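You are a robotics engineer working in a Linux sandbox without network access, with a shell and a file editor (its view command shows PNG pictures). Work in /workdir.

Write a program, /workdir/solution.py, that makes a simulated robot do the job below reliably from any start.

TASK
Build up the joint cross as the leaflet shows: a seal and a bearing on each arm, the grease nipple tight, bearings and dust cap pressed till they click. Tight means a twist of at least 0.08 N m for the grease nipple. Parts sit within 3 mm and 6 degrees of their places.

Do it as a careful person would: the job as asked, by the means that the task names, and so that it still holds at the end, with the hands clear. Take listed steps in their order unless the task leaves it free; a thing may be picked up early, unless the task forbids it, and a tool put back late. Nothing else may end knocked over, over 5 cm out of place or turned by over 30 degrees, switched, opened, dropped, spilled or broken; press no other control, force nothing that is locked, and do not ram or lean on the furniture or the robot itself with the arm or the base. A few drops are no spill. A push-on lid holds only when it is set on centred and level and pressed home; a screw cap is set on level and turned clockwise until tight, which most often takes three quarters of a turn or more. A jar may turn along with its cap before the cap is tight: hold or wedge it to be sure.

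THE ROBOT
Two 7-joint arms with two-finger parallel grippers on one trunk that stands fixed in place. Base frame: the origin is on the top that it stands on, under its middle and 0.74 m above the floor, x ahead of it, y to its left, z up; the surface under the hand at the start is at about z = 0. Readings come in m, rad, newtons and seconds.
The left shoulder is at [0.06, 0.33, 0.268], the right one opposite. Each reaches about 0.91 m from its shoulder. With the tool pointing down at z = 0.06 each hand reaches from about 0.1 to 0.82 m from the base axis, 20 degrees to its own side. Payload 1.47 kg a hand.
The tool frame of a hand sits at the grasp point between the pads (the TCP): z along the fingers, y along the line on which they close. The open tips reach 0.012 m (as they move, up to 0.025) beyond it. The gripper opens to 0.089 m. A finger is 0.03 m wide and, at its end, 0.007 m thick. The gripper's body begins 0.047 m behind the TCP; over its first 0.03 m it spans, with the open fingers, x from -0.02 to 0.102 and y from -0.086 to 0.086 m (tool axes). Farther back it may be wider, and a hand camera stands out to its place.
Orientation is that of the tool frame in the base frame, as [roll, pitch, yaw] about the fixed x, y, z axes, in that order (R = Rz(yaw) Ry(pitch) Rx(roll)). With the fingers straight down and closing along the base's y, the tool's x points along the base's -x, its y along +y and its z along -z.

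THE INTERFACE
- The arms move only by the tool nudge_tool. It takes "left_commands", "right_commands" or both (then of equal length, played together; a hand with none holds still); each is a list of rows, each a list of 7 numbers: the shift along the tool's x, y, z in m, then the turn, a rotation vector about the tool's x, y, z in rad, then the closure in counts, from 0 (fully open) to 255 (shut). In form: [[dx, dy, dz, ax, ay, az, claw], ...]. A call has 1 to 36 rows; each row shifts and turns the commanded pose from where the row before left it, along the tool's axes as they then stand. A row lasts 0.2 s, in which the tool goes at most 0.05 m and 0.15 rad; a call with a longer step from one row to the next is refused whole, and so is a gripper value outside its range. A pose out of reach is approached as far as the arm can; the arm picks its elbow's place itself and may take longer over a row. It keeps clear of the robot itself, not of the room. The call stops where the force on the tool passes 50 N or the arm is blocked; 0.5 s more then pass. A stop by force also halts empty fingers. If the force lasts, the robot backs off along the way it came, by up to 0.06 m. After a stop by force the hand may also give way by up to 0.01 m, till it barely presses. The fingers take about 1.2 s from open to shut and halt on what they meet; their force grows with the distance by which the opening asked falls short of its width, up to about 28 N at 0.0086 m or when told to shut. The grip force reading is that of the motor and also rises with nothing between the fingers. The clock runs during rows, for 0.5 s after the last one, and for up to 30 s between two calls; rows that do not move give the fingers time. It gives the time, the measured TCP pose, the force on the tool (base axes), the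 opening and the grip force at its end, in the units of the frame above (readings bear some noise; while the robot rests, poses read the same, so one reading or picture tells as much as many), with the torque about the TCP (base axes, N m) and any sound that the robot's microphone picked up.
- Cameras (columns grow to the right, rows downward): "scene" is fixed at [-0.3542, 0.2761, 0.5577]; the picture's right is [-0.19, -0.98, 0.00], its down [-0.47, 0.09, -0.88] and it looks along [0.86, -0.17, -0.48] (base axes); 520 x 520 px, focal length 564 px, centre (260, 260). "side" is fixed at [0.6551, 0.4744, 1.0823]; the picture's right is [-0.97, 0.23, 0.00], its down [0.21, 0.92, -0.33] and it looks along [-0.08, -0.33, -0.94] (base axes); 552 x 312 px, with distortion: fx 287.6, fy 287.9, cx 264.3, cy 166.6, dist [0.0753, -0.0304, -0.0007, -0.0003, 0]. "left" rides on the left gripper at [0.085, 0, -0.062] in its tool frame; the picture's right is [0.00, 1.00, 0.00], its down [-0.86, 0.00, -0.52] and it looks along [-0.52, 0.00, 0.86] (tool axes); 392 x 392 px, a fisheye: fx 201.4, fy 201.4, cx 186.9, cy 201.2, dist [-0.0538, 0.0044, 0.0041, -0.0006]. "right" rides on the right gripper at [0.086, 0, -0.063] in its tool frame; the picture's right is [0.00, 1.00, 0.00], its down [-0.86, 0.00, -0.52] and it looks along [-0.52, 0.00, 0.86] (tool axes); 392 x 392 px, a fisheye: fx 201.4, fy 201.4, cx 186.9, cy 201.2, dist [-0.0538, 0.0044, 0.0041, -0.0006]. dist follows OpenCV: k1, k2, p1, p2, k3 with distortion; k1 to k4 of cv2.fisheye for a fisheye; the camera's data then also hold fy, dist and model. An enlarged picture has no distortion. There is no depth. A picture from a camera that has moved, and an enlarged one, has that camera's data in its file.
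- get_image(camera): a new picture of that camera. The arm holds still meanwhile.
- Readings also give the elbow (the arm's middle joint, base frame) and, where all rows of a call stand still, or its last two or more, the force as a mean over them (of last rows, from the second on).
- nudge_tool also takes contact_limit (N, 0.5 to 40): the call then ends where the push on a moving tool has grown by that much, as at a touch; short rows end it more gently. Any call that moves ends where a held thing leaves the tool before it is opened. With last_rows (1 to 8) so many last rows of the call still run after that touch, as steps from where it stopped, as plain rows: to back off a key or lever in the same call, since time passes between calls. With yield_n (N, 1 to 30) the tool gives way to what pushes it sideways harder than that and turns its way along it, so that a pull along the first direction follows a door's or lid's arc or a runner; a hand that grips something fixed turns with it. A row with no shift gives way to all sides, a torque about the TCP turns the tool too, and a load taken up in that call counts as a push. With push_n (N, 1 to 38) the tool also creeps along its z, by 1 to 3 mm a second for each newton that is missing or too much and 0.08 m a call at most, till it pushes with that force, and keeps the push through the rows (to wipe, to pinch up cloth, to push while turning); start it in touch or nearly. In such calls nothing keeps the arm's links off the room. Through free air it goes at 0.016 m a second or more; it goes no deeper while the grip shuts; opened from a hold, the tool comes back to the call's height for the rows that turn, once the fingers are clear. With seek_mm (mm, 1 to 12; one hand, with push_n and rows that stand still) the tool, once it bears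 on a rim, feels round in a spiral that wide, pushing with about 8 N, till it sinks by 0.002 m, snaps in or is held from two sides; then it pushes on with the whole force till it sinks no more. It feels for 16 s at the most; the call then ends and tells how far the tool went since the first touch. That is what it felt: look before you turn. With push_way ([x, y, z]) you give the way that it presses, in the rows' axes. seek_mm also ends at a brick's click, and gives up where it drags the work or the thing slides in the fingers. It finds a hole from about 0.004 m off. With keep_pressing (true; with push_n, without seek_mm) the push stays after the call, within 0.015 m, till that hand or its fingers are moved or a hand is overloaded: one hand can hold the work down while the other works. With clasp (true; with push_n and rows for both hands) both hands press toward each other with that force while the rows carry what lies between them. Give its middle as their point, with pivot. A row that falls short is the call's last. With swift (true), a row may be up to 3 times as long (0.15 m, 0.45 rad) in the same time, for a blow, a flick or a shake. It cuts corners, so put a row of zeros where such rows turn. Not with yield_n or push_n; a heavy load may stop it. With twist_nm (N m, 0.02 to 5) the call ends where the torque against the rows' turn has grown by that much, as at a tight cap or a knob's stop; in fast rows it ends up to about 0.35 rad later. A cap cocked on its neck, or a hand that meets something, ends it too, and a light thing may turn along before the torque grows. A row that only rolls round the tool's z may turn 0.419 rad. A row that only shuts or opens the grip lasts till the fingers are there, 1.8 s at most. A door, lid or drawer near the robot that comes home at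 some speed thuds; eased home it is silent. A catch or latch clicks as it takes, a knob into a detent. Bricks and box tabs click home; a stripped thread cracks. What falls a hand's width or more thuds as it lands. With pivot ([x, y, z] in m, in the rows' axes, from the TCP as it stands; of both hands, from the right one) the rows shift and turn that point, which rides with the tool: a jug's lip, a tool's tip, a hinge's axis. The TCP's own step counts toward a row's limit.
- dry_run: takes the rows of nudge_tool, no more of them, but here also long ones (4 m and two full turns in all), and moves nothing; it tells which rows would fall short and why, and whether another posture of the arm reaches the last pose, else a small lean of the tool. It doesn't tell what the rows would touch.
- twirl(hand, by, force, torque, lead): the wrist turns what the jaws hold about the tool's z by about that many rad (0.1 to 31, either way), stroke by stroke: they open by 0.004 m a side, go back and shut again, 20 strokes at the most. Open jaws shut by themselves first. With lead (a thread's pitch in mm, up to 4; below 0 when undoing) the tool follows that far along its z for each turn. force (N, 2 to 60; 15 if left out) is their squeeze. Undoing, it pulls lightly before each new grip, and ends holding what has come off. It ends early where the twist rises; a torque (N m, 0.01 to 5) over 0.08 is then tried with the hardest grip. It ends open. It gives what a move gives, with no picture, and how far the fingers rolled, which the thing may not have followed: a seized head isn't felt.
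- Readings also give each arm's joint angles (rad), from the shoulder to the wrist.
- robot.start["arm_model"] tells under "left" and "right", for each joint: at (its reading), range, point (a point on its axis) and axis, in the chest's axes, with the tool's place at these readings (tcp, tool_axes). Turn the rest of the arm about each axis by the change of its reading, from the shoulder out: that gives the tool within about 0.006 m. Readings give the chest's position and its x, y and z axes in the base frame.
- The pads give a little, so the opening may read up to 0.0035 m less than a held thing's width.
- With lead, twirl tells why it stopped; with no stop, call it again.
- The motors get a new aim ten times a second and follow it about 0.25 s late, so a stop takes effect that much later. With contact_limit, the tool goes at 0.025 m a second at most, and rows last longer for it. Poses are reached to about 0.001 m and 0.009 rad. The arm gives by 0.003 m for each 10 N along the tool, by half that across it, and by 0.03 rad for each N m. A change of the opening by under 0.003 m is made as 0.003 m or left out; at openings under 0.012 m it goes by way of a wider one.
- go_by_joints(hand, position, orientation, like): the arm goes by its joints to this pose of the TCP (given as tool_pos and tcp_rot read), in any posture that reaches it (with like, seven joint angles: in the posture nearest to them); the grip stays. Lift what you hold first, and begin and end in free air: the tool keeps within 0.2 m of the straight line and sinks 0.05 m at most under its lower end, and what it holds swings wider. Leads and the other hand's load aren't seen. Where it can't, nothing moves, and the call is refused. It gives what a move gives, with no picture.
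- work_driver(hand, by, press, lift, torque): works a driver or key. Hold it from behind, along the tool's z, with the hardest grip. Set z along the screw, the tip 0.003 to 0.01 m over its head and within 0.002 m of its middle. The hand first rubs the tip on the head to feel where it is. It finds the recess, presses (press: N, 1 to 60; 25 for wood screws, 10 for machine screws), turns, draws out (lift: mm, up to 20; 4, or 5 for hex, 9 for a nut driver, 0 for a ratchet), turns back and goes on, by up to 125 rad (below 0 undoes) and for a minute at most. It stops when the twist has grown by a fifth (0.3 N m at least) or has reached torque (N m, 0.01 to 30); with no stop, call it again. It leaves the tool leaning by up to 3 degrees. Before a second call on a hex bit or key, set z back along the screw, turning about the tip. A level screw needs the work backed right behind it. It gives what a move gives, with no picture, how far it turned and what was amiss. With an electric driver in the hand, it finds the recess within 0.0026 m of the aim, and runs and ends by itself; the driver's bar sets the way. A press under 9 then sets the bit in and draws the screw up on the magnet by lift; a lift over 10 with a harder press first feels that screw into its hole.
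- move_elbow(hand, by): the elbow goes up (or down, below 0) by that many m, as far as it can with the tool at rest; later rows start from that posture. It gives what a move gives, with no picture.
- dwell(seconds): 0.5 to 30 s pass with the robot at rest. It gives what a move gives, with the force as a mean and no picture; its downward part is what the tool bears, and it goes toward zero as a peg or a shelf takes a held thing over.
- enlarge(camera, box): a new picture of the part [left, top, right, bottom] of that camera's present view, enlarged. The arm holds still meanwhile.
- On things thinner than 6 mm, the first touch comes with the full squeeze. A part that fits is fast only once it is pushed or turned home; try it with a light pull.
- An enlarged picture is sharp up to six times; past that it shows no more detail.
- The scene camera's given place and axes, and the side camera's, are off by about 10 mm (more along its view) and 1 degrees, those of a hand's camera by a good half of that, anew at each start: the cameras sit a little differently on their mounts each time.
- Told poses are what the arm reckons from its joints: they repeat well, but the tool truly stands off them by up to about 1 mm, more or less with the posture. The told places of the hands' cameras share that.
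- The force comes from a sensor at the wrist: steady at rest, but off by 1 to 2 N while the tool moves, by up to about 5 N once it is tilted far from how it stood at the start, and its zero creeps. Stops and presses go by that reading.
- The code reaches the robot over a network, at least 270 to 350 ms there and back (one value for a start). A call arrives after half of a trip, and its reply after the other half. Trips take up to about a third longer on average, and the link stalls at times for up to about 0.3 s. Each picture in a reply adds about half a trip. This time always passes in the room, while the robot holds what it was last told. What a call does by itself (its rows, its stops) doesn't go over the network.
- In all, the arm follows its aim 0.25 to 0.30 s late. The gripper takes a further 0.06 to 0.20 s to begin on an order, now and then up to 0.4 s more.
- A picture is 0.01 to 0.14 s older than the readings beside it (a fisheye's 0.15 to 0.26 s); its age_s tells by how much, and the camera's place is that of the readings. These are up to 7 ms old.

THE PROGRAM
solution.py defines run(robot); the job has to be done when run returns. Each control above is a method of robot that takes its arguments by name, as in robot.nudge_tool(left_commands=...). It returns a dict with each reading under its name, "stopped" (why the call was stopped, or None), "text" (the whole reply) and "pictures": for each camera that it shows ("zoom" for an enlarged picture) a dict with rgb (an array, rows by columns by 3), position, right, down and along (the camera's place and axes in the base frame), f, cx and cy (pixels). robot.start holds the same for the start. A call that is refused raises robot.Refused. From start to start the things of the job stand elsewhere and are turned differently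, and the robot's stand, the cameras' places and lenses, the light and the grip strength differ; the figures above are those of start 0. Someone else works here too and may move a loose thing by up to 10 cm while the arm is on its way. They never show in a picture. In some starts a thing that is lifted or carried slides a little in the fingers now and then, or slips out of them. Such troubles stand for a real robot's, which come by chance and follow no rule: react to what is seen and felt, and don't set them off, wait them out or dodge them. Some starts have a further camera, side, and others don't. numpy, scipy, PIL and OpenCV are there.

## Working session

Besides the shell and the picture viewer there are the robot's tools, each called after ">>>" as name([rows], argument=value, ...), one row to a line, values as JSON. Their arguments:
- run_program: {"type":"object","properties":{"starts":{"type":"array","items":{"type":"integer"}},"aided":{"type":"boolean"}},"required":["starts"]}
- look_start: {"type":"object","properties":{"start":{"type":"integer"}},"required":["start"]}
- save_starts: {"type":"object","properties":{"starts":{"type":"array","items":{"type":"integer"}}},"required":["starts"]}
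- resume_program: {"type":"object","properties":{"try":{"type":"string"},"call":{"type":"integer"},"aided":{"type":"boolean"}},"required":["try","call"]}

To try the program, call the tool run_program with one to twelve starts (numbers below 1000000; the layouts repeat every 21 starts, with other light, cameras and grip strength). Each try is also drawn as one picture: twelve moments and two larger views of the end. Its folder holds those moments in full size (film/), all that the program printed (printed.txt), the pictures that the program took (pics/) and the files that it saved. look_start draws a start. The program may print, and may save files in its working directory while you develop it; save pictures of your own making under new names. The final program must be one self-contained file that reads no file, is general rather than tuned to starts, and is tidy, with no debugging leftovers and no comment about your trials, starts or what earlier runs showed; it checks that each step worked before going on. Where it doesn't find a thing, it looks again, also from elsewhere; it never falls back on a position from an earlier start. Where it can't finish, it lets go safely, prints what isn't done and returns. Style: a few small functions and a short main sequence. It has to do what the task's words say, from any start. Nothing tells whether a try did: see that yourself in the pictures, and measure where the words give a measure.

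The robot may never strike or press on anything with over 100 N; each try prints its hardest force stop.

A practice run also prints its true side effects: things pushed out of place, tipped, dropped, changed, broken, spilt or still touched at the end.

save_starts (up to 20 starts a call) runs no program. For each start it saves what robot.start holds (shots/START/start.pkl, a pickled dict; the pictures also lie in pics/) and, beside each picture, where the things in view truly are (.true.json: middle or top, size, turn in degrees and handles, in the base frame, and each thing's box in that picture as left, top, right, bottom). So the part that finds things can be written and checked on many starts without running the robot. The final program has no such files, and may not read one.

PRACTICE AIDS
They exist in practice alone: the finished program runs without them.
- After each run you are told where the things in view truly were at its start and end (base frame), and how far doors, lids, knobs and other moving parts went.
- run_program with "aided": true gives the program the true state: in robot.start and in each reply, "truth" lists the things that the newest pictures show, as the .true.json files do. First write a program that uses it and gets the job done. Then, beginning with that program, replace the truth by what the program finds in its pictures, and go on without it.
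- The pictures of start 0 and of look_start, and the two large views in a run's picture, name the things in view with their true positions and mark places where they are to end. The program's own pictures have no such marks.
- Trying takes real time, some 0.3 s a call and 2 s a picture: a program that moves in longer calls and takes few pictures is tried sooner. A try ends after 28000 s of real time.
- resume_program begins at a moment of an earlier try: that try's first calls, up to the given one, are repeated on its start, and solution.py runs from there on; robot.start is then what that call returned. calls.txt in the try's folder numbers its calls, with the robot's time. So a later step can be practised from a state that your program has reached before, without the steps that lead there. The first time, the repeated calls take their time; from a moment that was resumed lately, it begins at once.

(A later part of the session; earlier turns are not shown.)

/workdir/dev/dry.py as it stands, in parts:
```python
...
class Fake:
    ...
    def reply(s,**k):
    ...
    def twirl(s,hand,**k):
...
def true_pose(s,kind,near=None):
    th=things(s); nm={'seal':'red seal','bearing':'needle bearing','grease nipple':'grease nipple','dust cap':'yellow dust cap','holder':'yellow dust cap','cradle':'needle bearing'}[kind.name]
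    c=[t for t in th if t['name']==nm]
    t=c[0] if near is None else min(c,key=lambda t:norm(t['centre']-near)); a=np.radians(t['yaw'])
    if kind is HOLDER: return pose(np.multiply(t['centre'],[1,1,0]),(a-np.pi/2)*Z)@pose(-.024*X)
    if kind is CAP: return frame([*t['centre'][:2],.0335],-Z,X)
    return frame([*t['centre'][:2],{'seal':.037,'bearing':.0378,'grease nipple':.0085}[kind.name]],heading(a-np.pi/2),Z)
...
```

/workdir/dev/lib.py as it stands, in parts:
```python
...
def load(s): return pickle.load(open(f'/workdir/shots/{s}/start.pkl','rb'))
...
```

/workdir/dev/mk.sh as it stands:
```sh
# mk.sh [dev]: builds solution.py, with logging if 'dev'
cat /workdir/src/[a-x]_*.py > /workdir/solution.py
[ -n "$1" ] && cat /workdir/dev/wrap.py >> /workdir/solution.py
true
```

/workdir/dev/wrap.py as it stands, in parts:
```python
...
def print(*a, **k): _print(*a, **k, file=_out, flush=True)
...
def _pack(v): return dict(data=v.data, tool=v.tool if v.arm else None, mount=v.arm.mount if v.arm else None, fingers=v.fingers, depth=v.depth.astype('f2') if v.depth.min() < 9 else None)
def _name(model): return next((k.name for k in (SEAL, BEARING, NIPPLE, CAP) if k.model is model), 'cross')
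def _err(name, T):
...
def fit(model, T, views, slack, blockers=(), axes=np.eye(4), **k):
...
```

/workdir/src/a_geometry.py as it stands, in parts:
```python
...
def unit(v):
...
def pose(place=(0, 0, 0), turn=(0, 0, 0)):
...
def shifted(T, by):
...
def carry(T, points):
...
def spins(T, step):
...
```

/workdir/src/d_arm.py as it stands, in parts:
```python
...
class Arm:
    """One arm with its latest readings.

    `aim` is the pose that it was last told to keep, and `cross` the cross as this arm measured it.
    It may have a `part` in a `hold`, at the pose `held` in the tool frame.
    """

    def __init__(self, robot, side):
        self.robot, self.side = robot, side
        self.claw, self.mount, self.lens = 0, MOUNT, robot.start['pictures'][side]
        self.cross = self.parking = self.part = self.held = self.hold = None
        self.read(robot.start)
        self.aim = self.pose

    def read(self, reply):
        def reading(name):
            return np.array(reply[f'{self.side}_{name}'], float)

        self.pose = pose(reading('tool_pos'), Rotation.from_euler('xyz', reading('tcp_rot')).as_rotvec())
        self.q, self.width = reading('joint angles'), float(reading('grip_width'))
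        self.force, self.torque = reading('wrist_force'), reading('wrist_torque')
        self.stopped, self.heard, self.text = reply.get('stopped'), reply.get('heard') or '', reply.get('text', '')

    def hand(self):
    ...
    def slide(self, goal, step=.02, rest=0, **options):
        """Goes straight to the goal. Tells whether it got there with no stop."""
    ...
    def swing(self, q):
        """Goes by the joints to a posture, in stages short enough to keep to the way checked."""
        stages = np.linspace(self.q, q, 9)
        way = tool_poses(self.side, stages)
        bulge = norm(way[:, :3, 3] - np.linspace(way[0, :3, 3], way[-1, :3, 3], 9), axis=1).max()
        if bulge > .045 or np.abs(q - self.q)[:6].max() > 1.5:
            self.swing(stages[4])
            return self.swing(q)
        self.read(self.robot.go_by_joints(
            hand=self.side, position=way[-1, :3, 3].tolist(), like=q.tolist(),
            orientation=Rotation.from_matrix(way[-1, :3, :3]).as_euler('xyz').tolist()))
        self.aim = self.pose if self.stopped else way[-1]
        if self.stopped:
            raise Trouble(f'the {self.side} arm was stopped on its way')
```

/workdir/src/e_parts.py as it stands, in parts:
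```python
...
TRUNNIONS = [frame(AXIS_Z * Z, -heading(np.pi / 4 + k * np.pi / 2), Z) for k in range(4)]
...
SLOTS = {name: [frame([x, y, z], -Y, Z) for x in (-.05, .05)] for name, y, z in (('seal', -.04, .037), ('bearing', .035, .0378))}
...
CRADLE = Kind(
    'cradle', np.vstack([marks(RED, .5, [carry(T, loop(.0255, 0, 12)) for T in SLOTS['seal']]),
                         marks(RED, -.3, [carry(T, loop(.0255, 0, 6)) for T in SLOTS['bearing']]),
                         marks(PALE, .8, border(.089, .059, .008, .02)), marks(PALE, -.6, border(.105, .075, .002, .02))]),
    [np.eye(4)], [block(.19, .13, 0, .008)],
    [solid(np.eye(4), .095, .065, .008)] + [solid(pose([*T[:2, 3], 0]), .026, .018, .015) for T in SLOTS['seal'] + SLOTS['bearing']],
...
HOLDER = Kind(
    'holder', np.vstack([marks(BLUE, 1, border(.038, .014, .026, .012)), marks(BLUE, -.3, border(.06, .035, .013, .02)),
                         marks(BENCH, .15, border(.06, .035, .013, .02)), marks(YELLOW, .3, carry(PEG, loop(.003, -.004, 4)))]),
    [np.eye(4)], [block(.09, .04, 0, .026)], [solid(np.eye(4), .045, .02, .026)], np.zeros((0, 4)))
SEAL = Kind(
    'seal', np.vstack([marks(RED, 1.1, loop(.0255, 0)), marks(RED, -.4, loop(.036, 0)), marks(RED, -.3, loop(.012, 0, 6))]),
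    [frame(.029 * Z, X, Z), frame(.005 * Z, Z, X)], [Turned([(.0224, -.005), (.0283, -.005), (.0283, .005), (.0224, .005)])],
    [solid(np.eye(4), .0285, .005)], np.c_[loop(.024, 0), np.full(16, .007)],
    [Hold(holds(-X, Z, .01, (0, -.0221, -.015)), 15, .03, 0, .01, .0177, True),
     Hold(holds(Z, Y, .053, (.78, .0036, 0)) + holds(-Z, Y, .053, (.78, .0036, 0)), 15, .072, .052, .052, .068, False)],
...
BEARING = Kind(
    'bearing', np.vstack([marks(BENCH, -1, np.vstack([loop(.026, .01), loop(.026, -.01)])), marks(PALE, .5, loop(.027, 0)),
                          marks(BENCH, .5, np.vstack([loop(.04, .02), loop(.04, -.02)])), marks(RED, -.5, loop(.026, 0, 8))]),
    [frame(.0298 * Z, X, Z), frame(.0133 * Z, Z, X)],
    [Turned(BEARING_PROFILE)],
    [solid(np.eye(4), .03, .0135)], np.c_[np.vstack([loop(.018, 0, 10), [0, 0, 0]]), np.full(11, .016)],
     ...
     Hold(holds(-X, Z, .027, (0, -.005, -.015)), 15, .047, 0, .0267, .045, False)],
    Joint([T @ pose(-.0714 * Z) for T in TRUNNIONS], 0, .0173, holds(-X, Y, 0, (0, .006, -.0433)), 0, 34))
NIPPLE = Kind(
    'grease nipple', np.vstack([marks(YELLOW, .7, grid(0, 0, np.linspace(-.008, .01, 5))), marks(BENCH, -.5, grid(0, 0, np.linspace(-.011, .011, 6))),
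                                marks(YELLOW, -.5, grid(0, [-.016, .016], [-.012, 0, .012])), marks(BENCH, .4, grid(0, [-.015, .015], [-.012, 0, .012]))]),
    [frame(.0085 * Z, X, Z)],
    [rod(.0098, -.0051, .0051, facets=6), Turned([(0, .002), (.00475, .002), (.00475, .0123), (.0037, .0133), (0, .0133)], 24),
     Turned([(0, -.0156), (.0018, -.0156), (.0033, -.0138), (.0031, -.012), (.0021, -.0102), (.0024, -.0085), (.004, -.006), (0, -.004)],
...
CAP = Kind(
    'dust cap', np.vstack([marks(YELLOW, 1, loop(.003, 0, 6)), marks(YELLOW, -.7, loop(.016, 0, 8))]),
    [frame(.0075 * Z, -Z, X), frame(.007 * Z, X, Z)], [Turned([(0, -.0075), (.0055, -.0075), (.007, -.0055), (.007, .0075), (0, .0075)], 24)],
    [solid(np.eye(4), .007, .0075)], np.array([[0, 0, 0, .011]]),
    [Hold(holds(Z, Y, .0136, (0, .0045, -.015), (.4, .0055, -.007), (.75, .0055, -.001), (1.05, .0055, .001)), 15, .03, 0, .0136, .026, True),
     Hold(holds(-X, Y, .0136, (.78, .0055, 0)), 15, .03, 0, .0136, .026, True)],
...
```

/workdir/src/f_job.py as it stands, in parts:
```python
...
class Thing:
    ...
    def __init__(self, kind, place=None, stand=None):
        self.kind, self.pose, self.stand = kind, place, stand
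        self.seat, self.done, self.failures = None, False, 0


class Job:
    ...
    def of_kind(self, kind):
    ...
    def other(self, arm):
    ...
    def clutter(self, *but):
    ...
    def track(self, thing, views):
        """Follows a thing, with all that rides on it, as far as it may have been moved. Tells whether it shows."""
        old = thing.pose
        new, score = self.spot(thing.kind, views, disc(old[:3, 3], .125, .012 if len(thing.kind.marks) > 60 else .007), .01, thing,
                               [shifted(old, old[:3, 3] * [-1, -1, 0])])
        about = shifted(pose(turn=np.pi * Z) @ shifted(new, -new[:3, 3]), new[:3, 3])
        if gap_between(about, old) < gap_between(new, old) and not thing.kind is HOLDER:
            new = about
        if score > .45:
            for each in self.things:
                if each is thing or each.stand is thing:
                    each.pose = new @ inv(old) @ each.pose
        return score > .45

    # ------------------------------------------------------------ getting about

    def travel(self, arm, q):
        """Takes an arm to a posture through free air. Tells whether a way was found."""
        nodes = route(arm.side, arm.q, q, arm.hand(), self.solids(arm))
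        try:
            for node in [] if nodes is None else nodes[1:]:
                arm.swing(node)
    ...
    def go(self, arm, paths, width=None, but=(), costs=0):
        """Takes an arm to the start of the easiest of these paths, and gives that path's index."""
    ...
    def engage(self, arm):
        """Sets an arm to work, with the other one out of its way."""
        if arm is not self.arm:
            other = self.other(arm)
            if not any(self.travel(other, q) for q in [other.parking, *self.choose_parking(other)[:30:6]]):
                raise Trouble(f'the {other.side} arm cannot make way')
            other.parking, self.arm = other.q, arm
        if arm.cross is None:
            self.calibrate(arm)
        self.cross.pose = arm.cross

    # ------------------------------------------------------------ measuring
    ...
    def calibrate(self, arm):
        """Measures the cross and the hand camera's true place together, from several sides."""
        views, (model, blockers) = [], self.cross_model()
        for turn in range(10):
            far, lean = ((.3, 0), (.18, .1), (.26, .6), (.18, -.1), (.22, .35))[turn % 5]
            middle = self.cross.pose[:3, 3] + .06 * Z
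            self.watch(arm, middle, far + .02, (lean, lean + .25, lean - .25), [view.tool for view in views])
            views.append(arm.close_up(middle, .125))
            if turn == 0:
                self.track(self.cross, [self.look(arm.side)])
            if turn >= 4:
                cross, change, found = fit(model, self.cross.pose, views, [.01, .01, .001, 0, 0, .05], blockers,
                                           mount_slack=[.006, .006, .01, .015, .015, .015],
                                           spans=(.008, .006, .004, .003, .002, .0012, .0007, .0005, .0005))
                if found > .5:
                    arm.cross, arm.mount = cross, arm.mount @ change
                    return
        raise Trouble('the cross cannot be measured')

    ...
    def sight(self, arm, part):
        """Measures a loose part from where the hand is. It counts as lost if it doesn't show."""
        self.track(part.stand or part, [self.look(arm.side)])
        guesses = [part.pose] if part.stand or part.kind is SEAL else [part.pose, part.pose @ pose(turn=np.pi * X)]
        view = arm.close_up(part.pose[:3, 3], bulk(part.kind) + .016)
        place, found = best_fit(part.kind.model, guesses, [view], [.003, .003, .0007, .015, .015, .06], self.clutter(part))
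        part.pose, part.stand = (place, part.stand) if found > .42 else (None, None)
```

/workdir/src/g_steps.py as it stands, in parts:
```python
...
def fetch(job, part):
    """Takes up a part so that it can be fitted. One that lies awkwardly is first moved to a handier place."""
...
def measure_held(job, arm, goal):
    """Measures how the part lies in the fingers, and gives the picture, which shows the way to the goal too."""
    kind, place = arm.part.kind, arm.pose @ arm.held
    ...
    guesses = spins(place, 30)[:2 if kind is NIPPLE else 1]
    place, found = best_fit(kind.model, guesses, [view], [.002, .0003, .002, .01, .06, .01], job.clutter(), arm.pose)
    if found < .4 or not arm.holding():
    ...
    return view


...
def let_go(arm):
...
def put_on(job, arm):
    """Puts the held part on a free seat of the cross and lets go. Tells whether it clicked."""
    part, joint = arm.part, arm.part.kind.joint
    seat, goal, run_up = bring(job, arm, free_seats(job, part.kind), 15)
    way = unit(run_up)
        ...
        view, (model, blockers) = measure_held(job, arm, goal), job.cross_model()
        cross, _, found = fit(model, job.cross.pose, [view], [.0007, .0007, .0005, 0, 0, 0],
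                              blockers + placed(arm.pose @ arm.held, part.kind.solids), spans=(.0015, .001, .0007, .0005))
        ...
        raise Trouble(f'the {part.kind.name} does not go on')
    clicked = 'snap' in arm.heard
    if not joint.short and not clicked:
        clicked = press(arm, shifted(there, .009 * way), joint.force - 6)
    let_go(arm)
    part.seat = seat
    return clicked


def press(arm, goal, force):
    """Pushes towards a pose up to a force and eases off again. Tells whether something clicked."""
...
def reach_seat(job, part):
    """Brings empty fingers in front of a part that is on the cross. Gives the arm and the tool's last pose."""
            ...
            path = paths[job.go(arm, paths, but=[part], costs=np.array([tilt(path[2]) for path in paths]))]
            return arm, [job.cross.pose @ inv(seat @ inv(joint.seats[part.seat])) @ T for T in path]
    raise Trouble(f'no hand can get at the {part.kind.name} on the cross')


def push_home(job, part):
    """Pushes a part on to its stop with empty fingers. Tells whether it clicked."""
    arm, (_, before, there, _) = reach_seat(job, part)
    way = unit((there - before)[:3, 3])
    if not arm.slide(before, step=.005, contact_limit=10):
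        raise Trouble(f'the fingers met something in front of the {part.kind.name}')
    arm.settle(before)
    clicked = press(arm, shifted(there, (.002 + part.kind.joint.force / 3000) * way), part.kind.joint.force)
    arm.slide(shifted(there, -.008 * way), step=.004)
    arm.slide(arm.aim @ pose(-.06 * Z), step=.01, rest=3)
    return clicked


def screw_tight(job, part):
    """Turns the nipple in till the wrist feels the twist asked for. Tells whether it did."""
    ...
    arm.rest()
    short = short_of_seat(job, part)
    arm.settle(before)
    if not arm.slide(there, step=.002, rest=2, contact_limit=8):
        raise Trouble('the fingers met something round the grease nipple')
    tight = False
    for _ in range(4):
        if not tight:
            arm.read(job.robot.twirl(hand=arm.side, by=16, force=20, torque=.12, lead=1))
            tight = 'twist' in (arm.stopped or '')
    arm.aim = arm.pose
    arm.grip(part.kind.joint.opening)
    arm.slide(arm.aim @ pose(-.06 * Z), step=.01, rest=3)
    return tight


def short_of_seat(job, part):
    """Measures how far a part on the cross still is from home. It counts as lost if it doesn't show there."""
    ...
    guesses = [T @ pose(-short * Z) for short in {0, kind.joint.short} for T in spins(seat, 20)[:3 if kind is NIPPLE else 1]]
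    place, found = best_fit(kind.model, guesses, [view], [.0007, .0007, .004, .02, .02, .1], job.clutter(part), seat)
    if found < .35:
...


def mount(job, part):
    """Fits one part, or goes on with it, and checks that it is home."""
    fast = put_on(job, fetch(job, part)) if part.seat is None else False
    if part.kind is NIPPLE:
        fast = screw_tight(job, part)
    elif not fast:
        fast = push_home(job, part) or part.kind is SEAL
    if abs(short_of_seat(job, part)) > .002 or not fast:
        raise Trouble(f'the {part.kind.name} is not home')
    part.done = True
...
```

```bash
cd /workdir; cut -c1-200 runs/016_start6/printed.txt | head -120
```

```text
   spot leaflet 0.92 [ 0.499 -0.018  0.   ] x [ 0.65 -0.76  0.  ] z [0. 0. 1.]
   spot cross 0.72 [ 0.412 -0.268  0.   ] x [0.71 0.7  0.  ] z [0. 0. 1.]
   spot cradle 1.09 [ 0.237 -0.122  0.   ] x [ 0.71 -0.71  0.  ] z [0. 0. 1.]
   spot cradle 1.00 [0.133 0.129 0.   ] x [ 0.48 -0.88  0.  ] z [0. 0. 1.]
   spot cross 0.67 [ 0.412 -0.265  0.   ] x [-0.74  0.67  0.  ] z [0. 0. 1.]
   #0 calibrate cross found 0.87 at [ 0.414 -0.265  0.   ] moved [ 1.8 -0.2  0. ] turn [ 0.    0.   -0.04] 
   mount [ 0.0869 -0.0037 -0.0607] [-0.4307 -0.4118  1.5345]
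   spot holder 1.20 [ 0.537 -0.46   0.   ] x [ 0.57 -0.82  0.  ] z [0. 0. 1.]
[22 t41] mount ==== seal
   call 23 nudge_tool  {"right joints allow a turn about the tool's z of": [2.094, -6.283]} p [ 0.2997 -0.3292  0.3   ] F [0.0, 0.0, 0.0] w 0.0297
   spot cradle 1.12 [ 0.236 -0.12   0.   ] x [ 0.7  -0.71  0.  ] z [0. 0. 1.]
   #1 sight seal found 0.80 at [ 0.242  -0.1862  0.041 ] moved [-0.5 -2.6  4. ] turn [-0.002  0.002  0.025] truth-fit [-2.   1.2 -4. ]
[27 t49] take right seal hold 0 tilt 0
   call 28 nudge_tool  {"right joints allow a turn about the tool's z of": [2.618, -5.585]} p [ 0.2423 -0.1862  0.1679] F [-0.1, 0.1, 0.2] w 0.0297
   call 29 nudge_tool  {"right joints allow a turn about the tool's z of": [2.094, -5.236]} p [ 0.2424 -0.1862  0.0878] F [-0.1, 0.1, 0.2] w 0.0297
   call 30 nudge_tool  {"right joints allow a turn about the tool's z of": [2.094, -5.236]} p [ 0.2425 -0.1862  0.0878] F [0.1, 0.3, 0.3] w 0.0099
   call 31 nudge_tool  {"right joints allow a turn about the tool's z of": [2.618, -5.585]} p [ 0.2422 -0.1864  0.158 ] F [-0.2, 0.0, -0.3] w 0.0099
[31 t61] put_on w 0.0099
   call 34 nudge_tool  {"right joints allow a turn about the tool's z of": [1.222, -4.712]} p [ 0.5072 -0.2644  0.125 ] F [-0.1, 0.1, 0.0] w 0.0099
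   #2 measure_held seal found 0.97 at [ 0.5071 -0.2633  0.0756] moved [-1.1  0.   2.3] turn [-0.004  0.004  0.003] truth-fit [-0.1  1.3 -1.6]
   #3 put_on cross found 0.77 at [ 0.4136 -0.2648 -0.0008] moved [-0.4  0.2 -0.8] turn [ 0.  0. -0.] 
   call 36 nudge_tool  {"right joints allow a turn about the tool's z of": [1.222, -4.712]} p [ 0.4968 -0.2654  0.1264] F [-0.1, -0.1, 0.0] w 0.0099
   call 37 nudge_tool stopped in row 10 (right hand): the force on the tool change {"right joints allow a turn about the tool's z of": [1.222, -4.712]} p [ 0.4918 -0.2666  0.1283] F [0.8, -0.3, 1.7] w
   call 38 nudge_tool  {"right joints allow a turn about the tool's z of": [1.396, -4.712]} p [ 0.5059 -0.2645  0.1251] F [-0.1, 0.1, 0.1] w 0.0099
   #4 measure_held seal found 0.89 at [ 0.5058 -0.2622  0.0752] moved [-1.  -0.   0.5] turn [-0.007 -0.     0.001] truth-fit [-0.8  0.2 -1.2]
   #5 put_on cross found 0.79 at [ 0.4136 -0.2649 -0.0008] moved [-0.4  0.1 -0.8] turn [ 0.  0. -0.] 
   call 40 nudge_tool  {"right joints allow a turn about the tool's z of": [1.222, -4.712]} p [ 0.4959 -0.2651  0.1246] F [-0.1, 0.0, -0.3] w 0.0099
   call 41 nudge_tool  {"right joints allow a turn about the tool's z of": [1.222, -4.712]} p [ 0.4968 -0.2663  0.127 ] F [-0.1, 0.0, -0.1] w 0.0099
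   call 42 nudge_tool stopped in row 17 (right hand): the force on the tool change {"right joints allow a turn about the tool's z of": [1.222, -4.712]} p [ 0.4829 -0.2672  0.1284] F [-2.6, -0.4, 4.0] 
   call 43 nudge_tool  {"right joints allow a turn about the tool's z of": [1.222, -4.712]} p [ 0.4828 -0.2672  0.1283] F [0.0, 0.1, 0.4] w 0.0176
   call 44 nudge_tool  {"right joints allow a turn about the tool's z of": [1.396, -4.712]} p [ 0.4825 -0.2674  0.1868] F [0.0, 0.2, 0.1] w 0.0176
[44 t88] push_home 
   call 45 nudge_tool  {"right joints allow a turn about the tool's z of": [1.396, -4.712]} p [ 0.4825 -0.2676  0.1867] F [-0.1, 0.2, 0.2] w 0.0444
   call 47 nudge_tool  {"right joints allow a turn about the tool's z of": [2.967, -3.316]} p [ 0.5102 -0.2645  0.0963] F [-0.1, 0.1, 0.4] w 0.0444
   call 48 nudge_tool  {"right joints allow a turn about the tool's z of": [2.967, -3.316]} p [ 0.5102 -0.2646  0.0961] F [0.1, 0.1, 0.4] w 0.0444
   call 49 nudge_tool stopped in row 30 (right hand): the force on the tool change {"right joints allow a turn about the tool's z of": [2.967, -3.142]} p [ 0.4846 -0.2643  0.0968] F [1.0, 0.1, 0.3] w 
   call 50 nudge_tool  {"right joints allow a turn about the tool's z of": [2.967, -3.142]} p [ 0.4856 -0.2641  0.0964] F [-0.2, 0.0, 0.1] w 0.0444
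   call 51 nudge_tool  {"right joints allow a turn about the tool's z of": [2.967, -3.142]} p [ 0.4929 -0.2655  0.0948] F [-0.3, 0.1, 0.4] w 0.0444
   call 52 nudge_tool  {"right joints allow a turn about the tool's z of": [2.793, -3.142]} p [ 0.4932 -0.2651  0.1556] F [0.0, 0.0, 0.2] w 0.0444
   #6 short_of_seat seal found 0.77 at [ 0.4652 -0.2647  0.0778] moved [-0.3  0.1 -0.2] turn [-0.004  0.013  0.036] truth-fit [-0.2 -0.3 -0.8]
[53 t109] mount ==== seal
   call 54 nudge_tool  {"right joints allow a turn about the tool's z of": [2.793, -3.142]} p [ 0.4933 -0.2651  0.1555] F [-0.3, -0.2, -0.1] w 0.0297
   spot cradle 0.90 [ 0.235 -0.121  0.   ] x [ 0.68 -0.74  0.  ] z [0. 0. 1.]
   #7 sight seal found 0.67 at [ 0.1711 -0.1154  0.041 ] moved [-0.5 -4.1  4. ] turn [ 0.003 -0.015  0.08 ] truth-fit [-2.1  0.4 -4. ]
[59 t117] take right seal hold 0 tilt 0
   call 60 nudge_tool  {"right joints allow a turn about the tool's z of": [2.269, -6.109]} p [ 0.1695 -0.1159  0.1681] F [-0.2, 0.0, 0.3] w 0.0297
   call 61 nudge_tool  {"right joints allow a turn about the tool's z of": [1.745, -5.76]} p [ 0.1704 -0.1156  0.0877] F [-0.3, 0.2, 0.3] w 0.0297
   call 62 nudge_tool  {"right joints allow a turn about the tool's z of": [1.745, -5.76]} p [ 0.1704 -0.1156  0.0878] F [-0.2, 0.2, 0.2] w 0.0099
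   call 63 nudge_tool  {"right joints allow a turn about the tool's z of": [2.269, -5.934]} p [ 0.1705 -0.1159  0.1583] F [-0.2, 0.1, -0.2] w 0.0099
[63 t128] put_on w 0.0099
   call 65 nudge_tool  {"right joints allow a turn about the tool's z of": [2.618, -3.491]} p [ 0.4134 -0.1715  0.1253] F [-0.2, 0.0, -0.2] w 0.0099
   #8 measure_held seal found 0.97 at [ 0.4127 -0.1713  0.0765] moved [-0.8  0.   1.7] turn [-0.012  0.004  0.009] truth-fit [-1.7 -0.7 -2.5]
   #9 put_on cross found 0.75 at [ 0.4136 -0.2649 -0.0006] moved [-0.4  0.1 -0.6] turn [ 0.  0. -0.] 
   call 67 nudge_tool  {"right joints allow a turn about the tool's z of": [2.618, -3.491]} p [ 0.4135 -0.1821  0.1262] F [-0.3, 0.2, -0.3] w 0.0099
   call 68 nudge_tool stopped in row 7 (right hand): the force on the tool changed {"right joints allow a turn about the tool's z of": [2.793, -3.491]} p [ 0.4137 -0.1849  0.1258] F [-0.4, 0.8, 0.0] w
   call 69 nudge_tool  {"right joints allow a turn about the tool's z of": [2.618, -3.491]} p [ 0.4139 -0.1723  0.126 ] F [-0.1, -0.1, -0.1] w 0.0099
   #10 measure_held seal found 0.91 at [ 0.4117 -0.1719  0.076 ] moved [-1.5 -0.   1.2] turn [-0.007  0.002  0.005] truth-fit [ 0.3 -1.1 -1. ]
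   #11 put_on cross found 0.75 at [ 0.4138 -0.265  -0.0007] moved [-0.2  0.  -0.7] turn [ 0.  0. -0.] 
   call 71 nudge_tool  {"right joints allow a turn about the tool's z of": [2.793, -3.491]} p [ 0.4161 -0.1823  0.1274] F [-0.2, 0.1, 0.0] w 0.0099
   call 72 nudge_tool  {"right joints allow a turn about the tool's z of": [2.793, -3.491]} p [ 0.416  -0.1824  0.1269] F [-0.3, 0.0, -0.2] w 0.0099
   call 73 nudge_tool stopped in row 9 (right hand): the force on the tool changed {"right joints allow a turn about the tool's z of": [2.793, -3.491]} p [ 0.4161 -0.1872  0.1278] F [-0.4, 0.3, 0.7] w
   call 74 nudge_tool  {"right joints allow a turn about the tool's z of": [2.618, -3.491]} p [ 0.4153 -0.1721  0.1257] F [-0.2, -0.1, -0.2] w 0.0099
   #12 measure_held seal found 0.90 at [ 0.413  -0.1712  0.0756] moved [-0.1  0.   0.2] turn [ 0.001  0.001 -0.   ] truth-fit [ 0.  -0.8 -0.6]
   #13 put_on cross found 0.74 at [ 0.4137 -0.265  -0.0007] moved [-0.3  0.1 -0.8] turn [ 0.  0. -0.] 
   call 76 nudge_tool  {"right joints allow a turn about the tool's z of": [2.793, -3.491]} p [ 0.4155 -0.1817  0.1269] F [0.1, 0.1, -0.2] w 0.0099
   call 77 nudge_tool  {"right joints allow a turn about the tool's z of": [2.793, -3.491]} p [ 0.4152 -0.1828  0.1288] F [0.0, 0.2, -0.1] w 0.0099
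   call 78 nudge_tool  {"right joints allow a turn about the tool's z of": [2.793, -3.491]} p [ 0.4162 -0.1827  0.1284] F [-0.1, 0.1, -0.1] w 0.0099
   call 79 nudge_tool  {"right joints allow a turn about the tool's z of": [2.793, -3.491]} p [ 0.4163 -0.203   0.1286] F [-0.3, 0.3, 0.4] w 0.0099
   call 80 nudge_tool  {"right joints allow a turn about the tool's z of": [2.793, -3.491]} p [ 0.4163 -0.203   0.1285] F [-0.1, 0.1, 0.3] w 0.0176
   call 81 nudge_tool  {"right joints allow a turn about the tool's z of": [2.793, -3.491]} p [ 0.4164 -0.203   0.1884] F [-0.1, 0.0, 0.2] w 0.0176
[81 t164] push_home 
   call 82 nudge_tool  {"right joints allow a turn about the tool's z of": [2.793, -3.491]} p [ 0.4163 -0.203   0.1883] F [-0.1, 0.1, 0.1] w 0.0444
   call 84 nudge_tool  {"right joints allow a turn about the tool's z of": [4.189, -1.92]} p [ 0.4134 -0.169   0.0958] F [-0.1, 0.1, 0.3] w 0.0444
   call 85 nudge_tool  {"right joints allow a turn about the tool's z of": [4.189, -1.92]} p [ 0.4134 -0.1689  0.0959] F [0.1, 0.1, 0.4] w 0.0444
   call 86 nudge_tool stopped in row 30 (right hand): the force on the tool change {"right joints allow a turn about the tool's z of": [4.189, -1.745]} p [ 0.414  -0.1939  0.0957] F [0.1, 1.0, 0.1] w 
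   call 87 nudge_tool  {"right joints allow a turn about the tool's z of": [4.189, -1.745]} p [ 0.4138 -0.1929  0.0958] F [-0.2, 0.1, 0.1] w 0.0444
   call 88 nudge_tool  {"right joints allow a turn about the tool's z of": [4.189, -1.745]} p [ 0.4134 -0.186   0.0969] F [-0.2, 0.2, 0.0] w 0.0444
   call 89 nudge_tool  {"right joints allow a turn about the tool's z of": [4.363, -1.92]} p [ 0.413  -0.1868  0.1567] F [-0.3, 0.0, 0.3] w 0.0444
   #14 short_of_seat seal found 0.81 at [ 0.4142 -0.2138  0.0779] moved [-0.1 -0.5 -0.3] turn [0.009 0.018 0.002] truth-fit [-0.2 -0.2 -0.9]
[90 t186] mount ==== seal
   call 91 nudge_tool  {"right joints allow a turn about the tool's z of": [4.363, -1.92]} p [ 0.4129 -0.1868  0.1566] F [-0.1, 0.0, 0.2] w 0.0297
   spot cradle 1.13 [0.13  0.131 0.   ] x [ 0.44 -0.9   0.  ] z [0. 0. 1.]
   #15 sight seal found 0.83 at [0.1194 0.0659 0.0405] moved [ 3.2 -2.5  3.5] turn [-0.002  0.011  0.063] truth-fit [-1.4  2.1 -3.5]
[96 t195] take right seal hold 0 tilt 0
   call 97 nudge_tool  {"right joints allow a turn about the tool's z of": [0.524, -5.585]} p [0.1211 0.0665 0.1673] F [-0.1, 0.1, 0.1] w 0.0297
   call 98 nudge_tool  {"right joints allow a turn about the tool's z of": [0.524, -5.585]} p [0.12   0.0655 0.1672] F [-0.2, -0.1, 0.1] w 0.0297
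   call 99 nudge_tool  {"right joints allow a turn about the tool's z of": [0.524, -5.585]} p [0.1212 0.0667 0.1681] F [0.0, 0.2, 0.3] w 0.0297
   call 100 nudge_tool  {"right joints allow a turn about the tool's z of": [0.524, -5.411]} p [0.12   0.0659 0.0882] F [-0.1, -0.2, 0.1] w 0.0297
   call 101 nudge_tool  {"right joints allow a turn about the tool's z of": [0.524, -5.411]} p [0.1199 0.0659 0.0882] F [-0.2, -0.3, 0.7] w 0.0099
   call 102 nudge_tool  {"right joints allow a turn about the tool's z of": [0.524, -5.585]} p [0.12   0.0655 0.1587] F [0.2, 0.0, -0.3] w 0.0099
[102 t210] put_on w 0.0099
   call 105 nudge_tool  {"right joints allow a turn about the tool's z of": [5.061, -2.618]} p [ 0.3205 -0.2653  0.1251] F [0.0, 0.0, -0.1] w 0.0099
   #16 measure_held seal found 1.00 at [ 0.3202 -0.2663  0.076 ] moved [-0.7 -0.3  2.1] turn [-0.001  0.005 -0.001] truth-fit [-0.2 -1.7 -2. ]
   #17 put_on cross found 0.75 at [ 0.4139 -0.265  -0.0004] moved [-0.1  0.  -0.4] turn [ 0.  0. -0.] 
   call 107 nudge_tool  {"right joints allow a turn about the tool's z of": [5.061, -2.618]} p [ 0.3304 -0.2651  0.1262] F [-0.1, -0.1, -0.1] w 0.0099
   call 108 nudge_tool  {"right joints allow a turn about the tool's z of": [5.061, -2.618]} p [ 0.3314 -0.264   0.1271] F [-0.1, 0.0, -0.1] w 0.0099
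   call 109 nudge_tool  {"right joints allow a turn about the tool's z of": [5.061, -2.618]} p [ 0.3303 -0.2638  0.1268] F [-0.1, 0.2, -0.3] w 0.0099
   call 110 nudge_tool stopped in row 7 (right hand): the force on the tool changed {"right joints allow a turn about the tool's z of": [5.061, -2.618]} p [ 0.3335 -0.2647  0.1267] F [-1.2, 0.0, 0.4] 
   call 111 nudge_tool  {"right joints allow a turn about the tool's z of": [5.061, -2.618]} p [ 0.3214 -0.2641  0.1268] F [-0.1, 0.0, -0.1] w 0.0099
   #18 measure_held seal found 0.89 at [ 0.3213 -0.2666  0.0764] moved [-1.5  0.   1.2] turn [ 0.  0. -0.] truth-fit [-0.3 -0.4 -1.4]
   #19 put_on cross found 0.75 at [ 0.4137 -0.265  -0.0001] moved [-0.3  0.1 -0.2] turn [ 0.  0. -0.] 
   call 113 nudge_tool  {"right joints allow a turn about the tool's z of": [5.061, -2.618]} p [ 0.3309 -0.2623  0.1271] F [-0.1, 0.2, 0.0] w 0.0099
   call 114 nudge_tool  {"right joints allow a turn about the tool's z of": [5.061, -2.618]} p [ 0.3309 -0.2625  0.1283] F [0.0, 0.1, -0.4] w 0.0099
   call 115 nudge_tool  {"right joints allow a turn about the tool's z of": [5.061, -2.618]} p [ 0.3306 -0.2623  0.1288] F [-0.2, 0.0, -0.3] w 0.0099
   call 116 nudge_tool stopped in row 8 (right hand): the force on the tool changed {"right joints allow a turn about the tool's z of": [5.061, -2.618]} p [ 0.3357 -0.2624  0.1287] F [-0.1, -0.3, 0.6]
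   call 117 nudge_tool  {"right joints allow a turn about the tool's z of": [5.061, -2.618]} p [ 0.321  -0.263   0.1277] F [-0.1, 0.1, -0.2] w 0.0099
   #20 measure_held seal found 0.89 at [ 0.3209 -0.266   0.077 ] moved [-0.5 -0.   0.3] turn [ 0.     0.001 -0.001] truth-fit [ 0.1 -0.  -1. ]
   #21 put_on cross found 0.76 at [ 0.414  -0.265  -0.0001] moved [ 0.   0.  -0.2] turn [ 0.  0. -0.] 
   call 119 nudge_tool  {"right joints allow a turn about the tool's z of": [5.061, -2.618]} p [ 0.331 -0.264  0.128] F [-0.1, 0.0, -0.2] w 0.0099
   call 120 nudge_tool  {"right joints allow a turn about the tool's z of": [5.061, -2.618]} p [ 0.3307 -0.263   0.1294] F [-0.1, -0.1, -0.3] w 0.0099
   call 121 nudge_tool  {"right joints allow a turn about the tool's z of": [5.061, -2.618]} p [ 0.3307 -0.2639  0.1295] F [0.0, -0.1, -0.2] w 0.0099
   call 122 nudge_tool stopped in row 9 (right hand): the force on the tool changed {"right joints allow a turn about the tool's z of": [5.061, -2.618]} p [ 0.3361 -0.2636  0.129 ] F [-0.2, 0.4, 0.9] 
   call 123 nudge_tool  {"right joints allow a turn about the tool's z of": [5.061, -2.618]} p [ 0.321  -0.2636  0.1285] F [0.1, 0.0, -0.1] w 0.0099
   #22 measure_held seal found 0.92 at [ 0.3206 -0.2666  0.0777] moved [-0.1 -0.   0.1] turn [ 0.001  0.002 -0.001] truth-fit [ 0.4  0.6 -0.7]
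   #23 put_on cross found 0.74 at [ 0.4139 -0.2651 -0.0002] moved [-0.1 -0.  -0.3] turn [ 0.  0. -0.] 
   call 125 nudge_tool  {"right joints allow a turn about the tool's z of": [5.061, -2.618]} p [ 0.3306 -0.2637  0.1299] F [-0.4, -0.1, -0.3] w 0.0099
   call 126 nudge_tool  {"right joints allow a turn about the tool's z of": [5.061, -2.618]} p [ 0.3496 -0.2631  0.1296] F [-1.9, 2.9, -0.9] w 0.0099
   call 127 nudge_tool  {"right joints allow a turn about the tool's z of": [5.061, -2.618]} p [ 0.3505 -0.2632  0.1294] F [-0.2, -0.1, 0.2] w 0.0176
   call 128 nudge_tool  {"right joints allow a turn about the tool's z of": [5.061, -2.793]} p [ 0.3499 -0.2635  0.1895] F [-0.2, 0.0, -0.1] w 0.0176
[128 t261] push_home 
```

```bash
cd /workdir; cp -r src src_bak1; python3 - <<'E'
import re
def sub(f,a,b,n=1):
    s=open(f).read(); assert s.count(a)>=1,(f,a); open(f,'w').write(s.replace(a,b) if n==0 else s.replace(a,b,n))
D,P,J,G='src/d_arm.py','src/e_parts.py','src/f_job.py','src/g_steps.py'
sub(P,"pose(-.0714 * Z) for T in TRUNNIONS], 0, .0173","pose(-.07 * Z) for T in TRUNNIONS], 0, .0187")
sub(D,"""`aim` is the pose that it was last told to keep, and `cross` the cross as this arm measured it.
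    It may have""","""`aim` is the pose that it was last told to keep, and `bias` what its told places are off by.
    It may have""")
sub(D,"""        self.cross = self.parking = self.part = self.held = self.hold = None
""","""        self.bias, self.calibrated, self.clicks = np.zeros(3), False, 0
        self.parking = self.part = self.held = self.hold = None
""")
sub(D,"pose(reading('tool_pos'), ","pose(reading('tool_pos') + self.bias, ")
sub(D,"""        self.stopped, self.heard, self.text = reply.get('stopped'), reply.get('heard') or '', reply.get('text', '')
""","""        self.stopped, self.text = reply.get('stopped'), reply.get('text', '')
        self.clicks += 'snap' in (reply.get('heard') or '')
""")
sub(D,"self.aim = self.pose if self.stopped else way[-1]","self.aim = self.pose if self.stopped else shifted(way[-1], self.bias)")
sub(J,"""        if arm.cross is None:
            self.calibrate(arm)
        self.cross.pose = arm.cross
""","""        if not arm.calibrated:
            self.calibrate(arm)
""")
sub(J,"""            if turn == 0:
                self.track""","""            if turn == 0 and not self.other(arm).calibrated:
                self.track""")
sub(J,"""                    arm.cross, arm.mount = cross, arm.mount @ change
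                    return
""","""                    if not self.other(arm).calibrated:
                        self.cross.pose = shifted(cross, -cross[2, 3] * Z)
                    arm.bias, arm.mount, arm.calibrated = (self.cross.pose - cross)[:3, 3], arm.mount @ change, True
                    arm.pose, arm.aim = shifted(arm.pose, arm.bias), shifted(arm.aim, arm.bias)
                    return
""")
sub(J,"[.003, .003, .0007, .015, .015, .06], self.clutter(part))","[.003, .003, 0, 0, 0, .06], self.clutter(part))")
sub(J,"""        if score > .45:
            for each in self.things:
                if each is thing or each.stand is thing:
                    each.pose = new @ inv(old) @ each.pose
        return score > .45
""","""        if score > .45:
            self.shift(thing, new)
            if thing.kind in (CRADLE, HOLDER):
                self.shift(thing, fit(thing.kind.model, new, views, [.004, .004, 0, 0, 0, .06], self.clutter(thing),
                                      spans=(.006, .004, .003, .002, .0015))[0])
        return score > .45

    def shift(self, thing, new):
        change = new @ inv(thing.pose)
        for each in self.things:
            if each is thing or each.stand is thing:
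                each.pose = change @ each.pose
""")
sub(J,"if thing.kind in (CRADLE, HOLDER):","if thing.kind is CRADLE or thing.kind is HOLDER:")
sub(J,"self.seat, self.done, self.failures = None, False, 0","self.seat, self.fast, self.done, self.failures = None, False, False, 0")
sub(G,"[.002, .0003, .002, .01, .06, .01]","[.001, .0003, .001, .01, .04, .01]")
sub(G,"[.0007, .0007, .0005, 0, 0, 0]","[.0006, .0006, .0003, 0, 0, 0]")
sub(G,"[.0007, .0007, .004, .02, .02, .1]","[.0005, .0005, .004, .01, .01, .1 * (kind is NIPPLE)]")
sub(G,"""lets go. Tells whether it clicked.\"\"\"
    part, joint = arm.part, arm.part.kind.joint
""","""lets go.\"\"\"
    part, joint, clicks = arm.part, arm.part.kind.joint, arm.clicks
""")
sub(G,"""    clicked = 'snap' in arm.heard
    if not joint.short and not clicked:
        clicked = press(arm, shifted(there, .009 * way), joint.force - 6)
    let_go(arm)
    part.seat = seat
    return clicked
""","""    if not joint.short and arm.clicks == clicks:
        press(arm, shifted(there, .012 * way), joint.force - 7)
    part.seat, part.fast = seat, arm.clicks > clicks
    let_go(arm)
""")
sub(G,""" and eases off again. Tells whether something clicked.\"\"\"""",""" and eases off again.\"\"\"""")
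sub(G,"""    clicked = 'snap' in arm.heard
    arm.aim = arm.pose
    arm.slide(shifted(arm.pose, -.001 * way))
    return clicked
""","""    arm.slide(shifted(arm.pose, -.0005 * way), step=.004)
""")
sub(G,"return arm, [job.cross.pose @ inv(seat @ inv(joint.seats[part.seat])) @ T for T in path]","return arm, path")
sub(G,"""with empty fingers. Tells whether it clicked.\"\"\"
    arm, (_, before, there, _) = reach_seat(job, part)
    way = unit((there - before)[:3, 3])
""","""with empty fingers.\"\"\"
    arm, (_, before, there, _) = reach_seat(job, part)
    way, clicks = unit((there - before)[:3, 3]), arm.clicks
""")
sub(G,"""    clicked = press(arm, shifted(there, (.002 + part.kind.joint.force / 3000) * way), part.kind.joint.force)
""","""    press(arm, shifted(there, (.002 + part.kind.joint.force / 2500) * way), part.kind.joint.force)
    part.fast |= arm.clicks > clicks or part.kind is SEAL
""")
sub(G,"""    arm.slide(arm.aim @ pose(-.06 * Z), step=.01, rest=3)
    return clicked
""","""    arm.slide(arm.aim @ pose(-.06 * Z), step=.01, rest=3)
""")
sub(G,""" asked for. Tells whether it did.\"\"\"""",""" asked for.\"\"\"""")
sub(G,"    short = short_of_seat(job, part)\n","    short_of_seat(job, part)\n")
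sub(G,"""    tight = False
    for _ in range(4):
        if not tight:
            arm.read(job.robot.twirl(hand=arm.side, by=16, force=20, torque=.12, lead=1))
            tight = 'twist' in (arm.stopped or '')
""","""    for _ in range(4):
        arm.read(job.robot.twirl(hand=arm.side, by=16, force=20, torque=.12, lead=1))
        part.fast = 'twist' in (arm.stopped or '')
        if arm.stopped:
            break
""")
sub(G,"""rest=3)
    return tight
""","""rest=3)
""")
sub(G,"""    fast = put_on(job, fetch(job, part)) if part.seat is None else False
    if part.kind is NIPPLE:
        fast = screw_tight(job, part)
    elif not fast:
        fast = push_home(job, part) or part.kind is SEAL
    if abs(short_of_seat(job, part)) > .002 or not fast:
""","""    again = part.seat is not None
    if not again:
        put_on(job, fetch(job, part))
    if again or not part.fast:
        (screw_tight if part.kind is NIPPLE else push_home)(job, part)
    if abs(short_of_seat(job, part)) > .002 or not part.fast:
""")
W='dev/wrap.py'
sub(W,"for k in (SEAL, BEARING, NIPPLE, CAP) if k.model","for k in (SEAL, BEARING, NIPPLE, CAP, CRADLE, HOLDER) if k.model")
E
grep -n "twirl" -A3 runs/013_start0/printed.txt | cut -c1-600 | head -20; python3 -c "
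import json;print(json.dumps(json.load(open('shots/6/pics/000_scene.true.json')))[:2500])"
```

```text
{"time_s": 0.0, "things": [{"name": "red seal", "centre": [0.169, -0.115, 0.037], "size": [0.058, 0.058, 0.01], "yaw": -45.0, "tilt": 90, "foot_top_z": [0.008, 0.066], "box": [99, 277, 126, 316]}, {"name": "red seal", "centre": [0.24, -0.185, 0.037], "size": [0.058, 0.058, 0.01], "yaw": -45.0, "tilt": 90, "foot_top_z": [0.008, 0.066], "box": [138, 296, 168, 338]}, {"name": "red seal", "centre": [0.07, 0.155, 0.037], "size": [0.058, 0.058, 0.01], "yaw": -61.0, "tilt": 90, "foot_top_z": [0.008, 0.066], "box": [84, 221, 98, 253]}, {"name": "red seal", "centre": [0.118, 0.068, 0.037], "size": [0.058, 0.058, 0.01], "yaw": -61.0, "tilt": 90, "foot_top_z": [0.008, 0.066], "box": [99, 237, 114, 271]}, {"name": "needle bearing", "centre": [0.221, -0.061, 0.038], "size": [0.06, 0.059, 0.027], "yaw": -45.0, "tilt": 90, "foot_top_z": [0.008, 0.067], "box": [135, 261, 172, 301]}, {"name": "needle bearing", "centre": [0.292, -0.131, 0.038], "size": [0.06, 0.059, 0.027], "yaw": -45.0, "tilt": 90, "foot_top_z": [0.008, 0.067], "box": [175, 278, 215, 323]}, {"name": "needle bearing", "centre": [0.135, 0.191, 0.038], "size": [0.06, 0.059, 0.027], "yaw": -61.0, "tilt": 90, "foot_top_z": [0.008, 0.067], "box": [118, 214, 141, 247]}, {"name": "needle bearing", "centre": [0.184, 0.104, 0.038], "size": [0.06, 0.059, 0.027], "yaw": -61.0, "tilt": 90, "foot_top_z": [0.008, 0.067], "box": [135, 228, 161, 264]}, {"name": "grease nipple", "centre": [0.572, -0.343, 0.009], "size": [0.02, 0.017, 0.029], "yaw": -141.0, "tilt": 90, "foot_top_z": [0.0, 0.017], "box": [405, 389, 428, 408]}, {"name": "yellow dust cap", "centre": [0.558, -0.484, 0.034], "size": [0.014, 0.014, 0.015], "yaw": 32.0, "tilt":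 0, "foot_top_z": [0.026, 0.041], "box": [423, 445, 439, 466]}, {"name": "leaflet", "centre": [0.502, -0.024, 0.133], "size": [0.42, 0.193, 0.265], "yaw": -49.0, "tilt": 0, "foot_top_z": [0.0, 0.265], "box": [208, 109, 486, 363]}, {"name": "bearing cradle", "centre": [0.232, -0.121, 0.008], "size": [0.19, 0.13, 0.015], "yaw": -45.0, "tilt": 0, "foot_top_z": [0.0, 0.015], "box": [84, 292, 220, 358]}, {"name": "bearing cradle", "centre": [0.129, 0.131, 0.008], "size": [0.19, 0.13, 0.015], "yaw": -61.0, "tilt": 0, "foot_top_z": [0.0, 0.015], "box": [73, 239, 174, 282]}]}
```

```bash
cd /workdir; export OMP_NUM_THREADS=1; sed -i "s/'cradle':'needle bearing'/'cradle':'bearing cradle'/" dev/dry.py; python3 - <<'E'
s=open('/workdir/dev/dry.py').read()
s=s.replace("    if kind is CAP:","    if kind is CRADLE:\n        t=max(c,key=lambda t:min([norm(np.array(t['centre'])[:2]-k.pose[:2,3]) for k in F.job.of_kind(CRADLE) if k.pose is not None]+[9])); T=pose(np.multiply(t['centre'],[1,1,0]),np.radians(t['yaw'])*Z)\n        se=[np.array(u['centre']) for u in th if u['name']=='red seal']\n        return min(spins(T,180),key=lambda T:min(norm(carry(T,SLOTS['seal'][0][None,:3,3])[0]-u) for u in se))\n    if kind is CAP:")
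open('/workdir/dev/dry.py','w').write(s)
E
python3 dev/dry.py 6 2>&1 | tail; sh dev/mk.sh dev
```

```text
6 t15 calls 172 low 0.043 Rs0/0>0 Rs0/0>0 Rs0/0>0 Rs0/0>14 Rb0/0>0 Rb0/0>0 Rb0/0>0 Rb0/15>0 Rg0/5>84 Rd0/0>0
```

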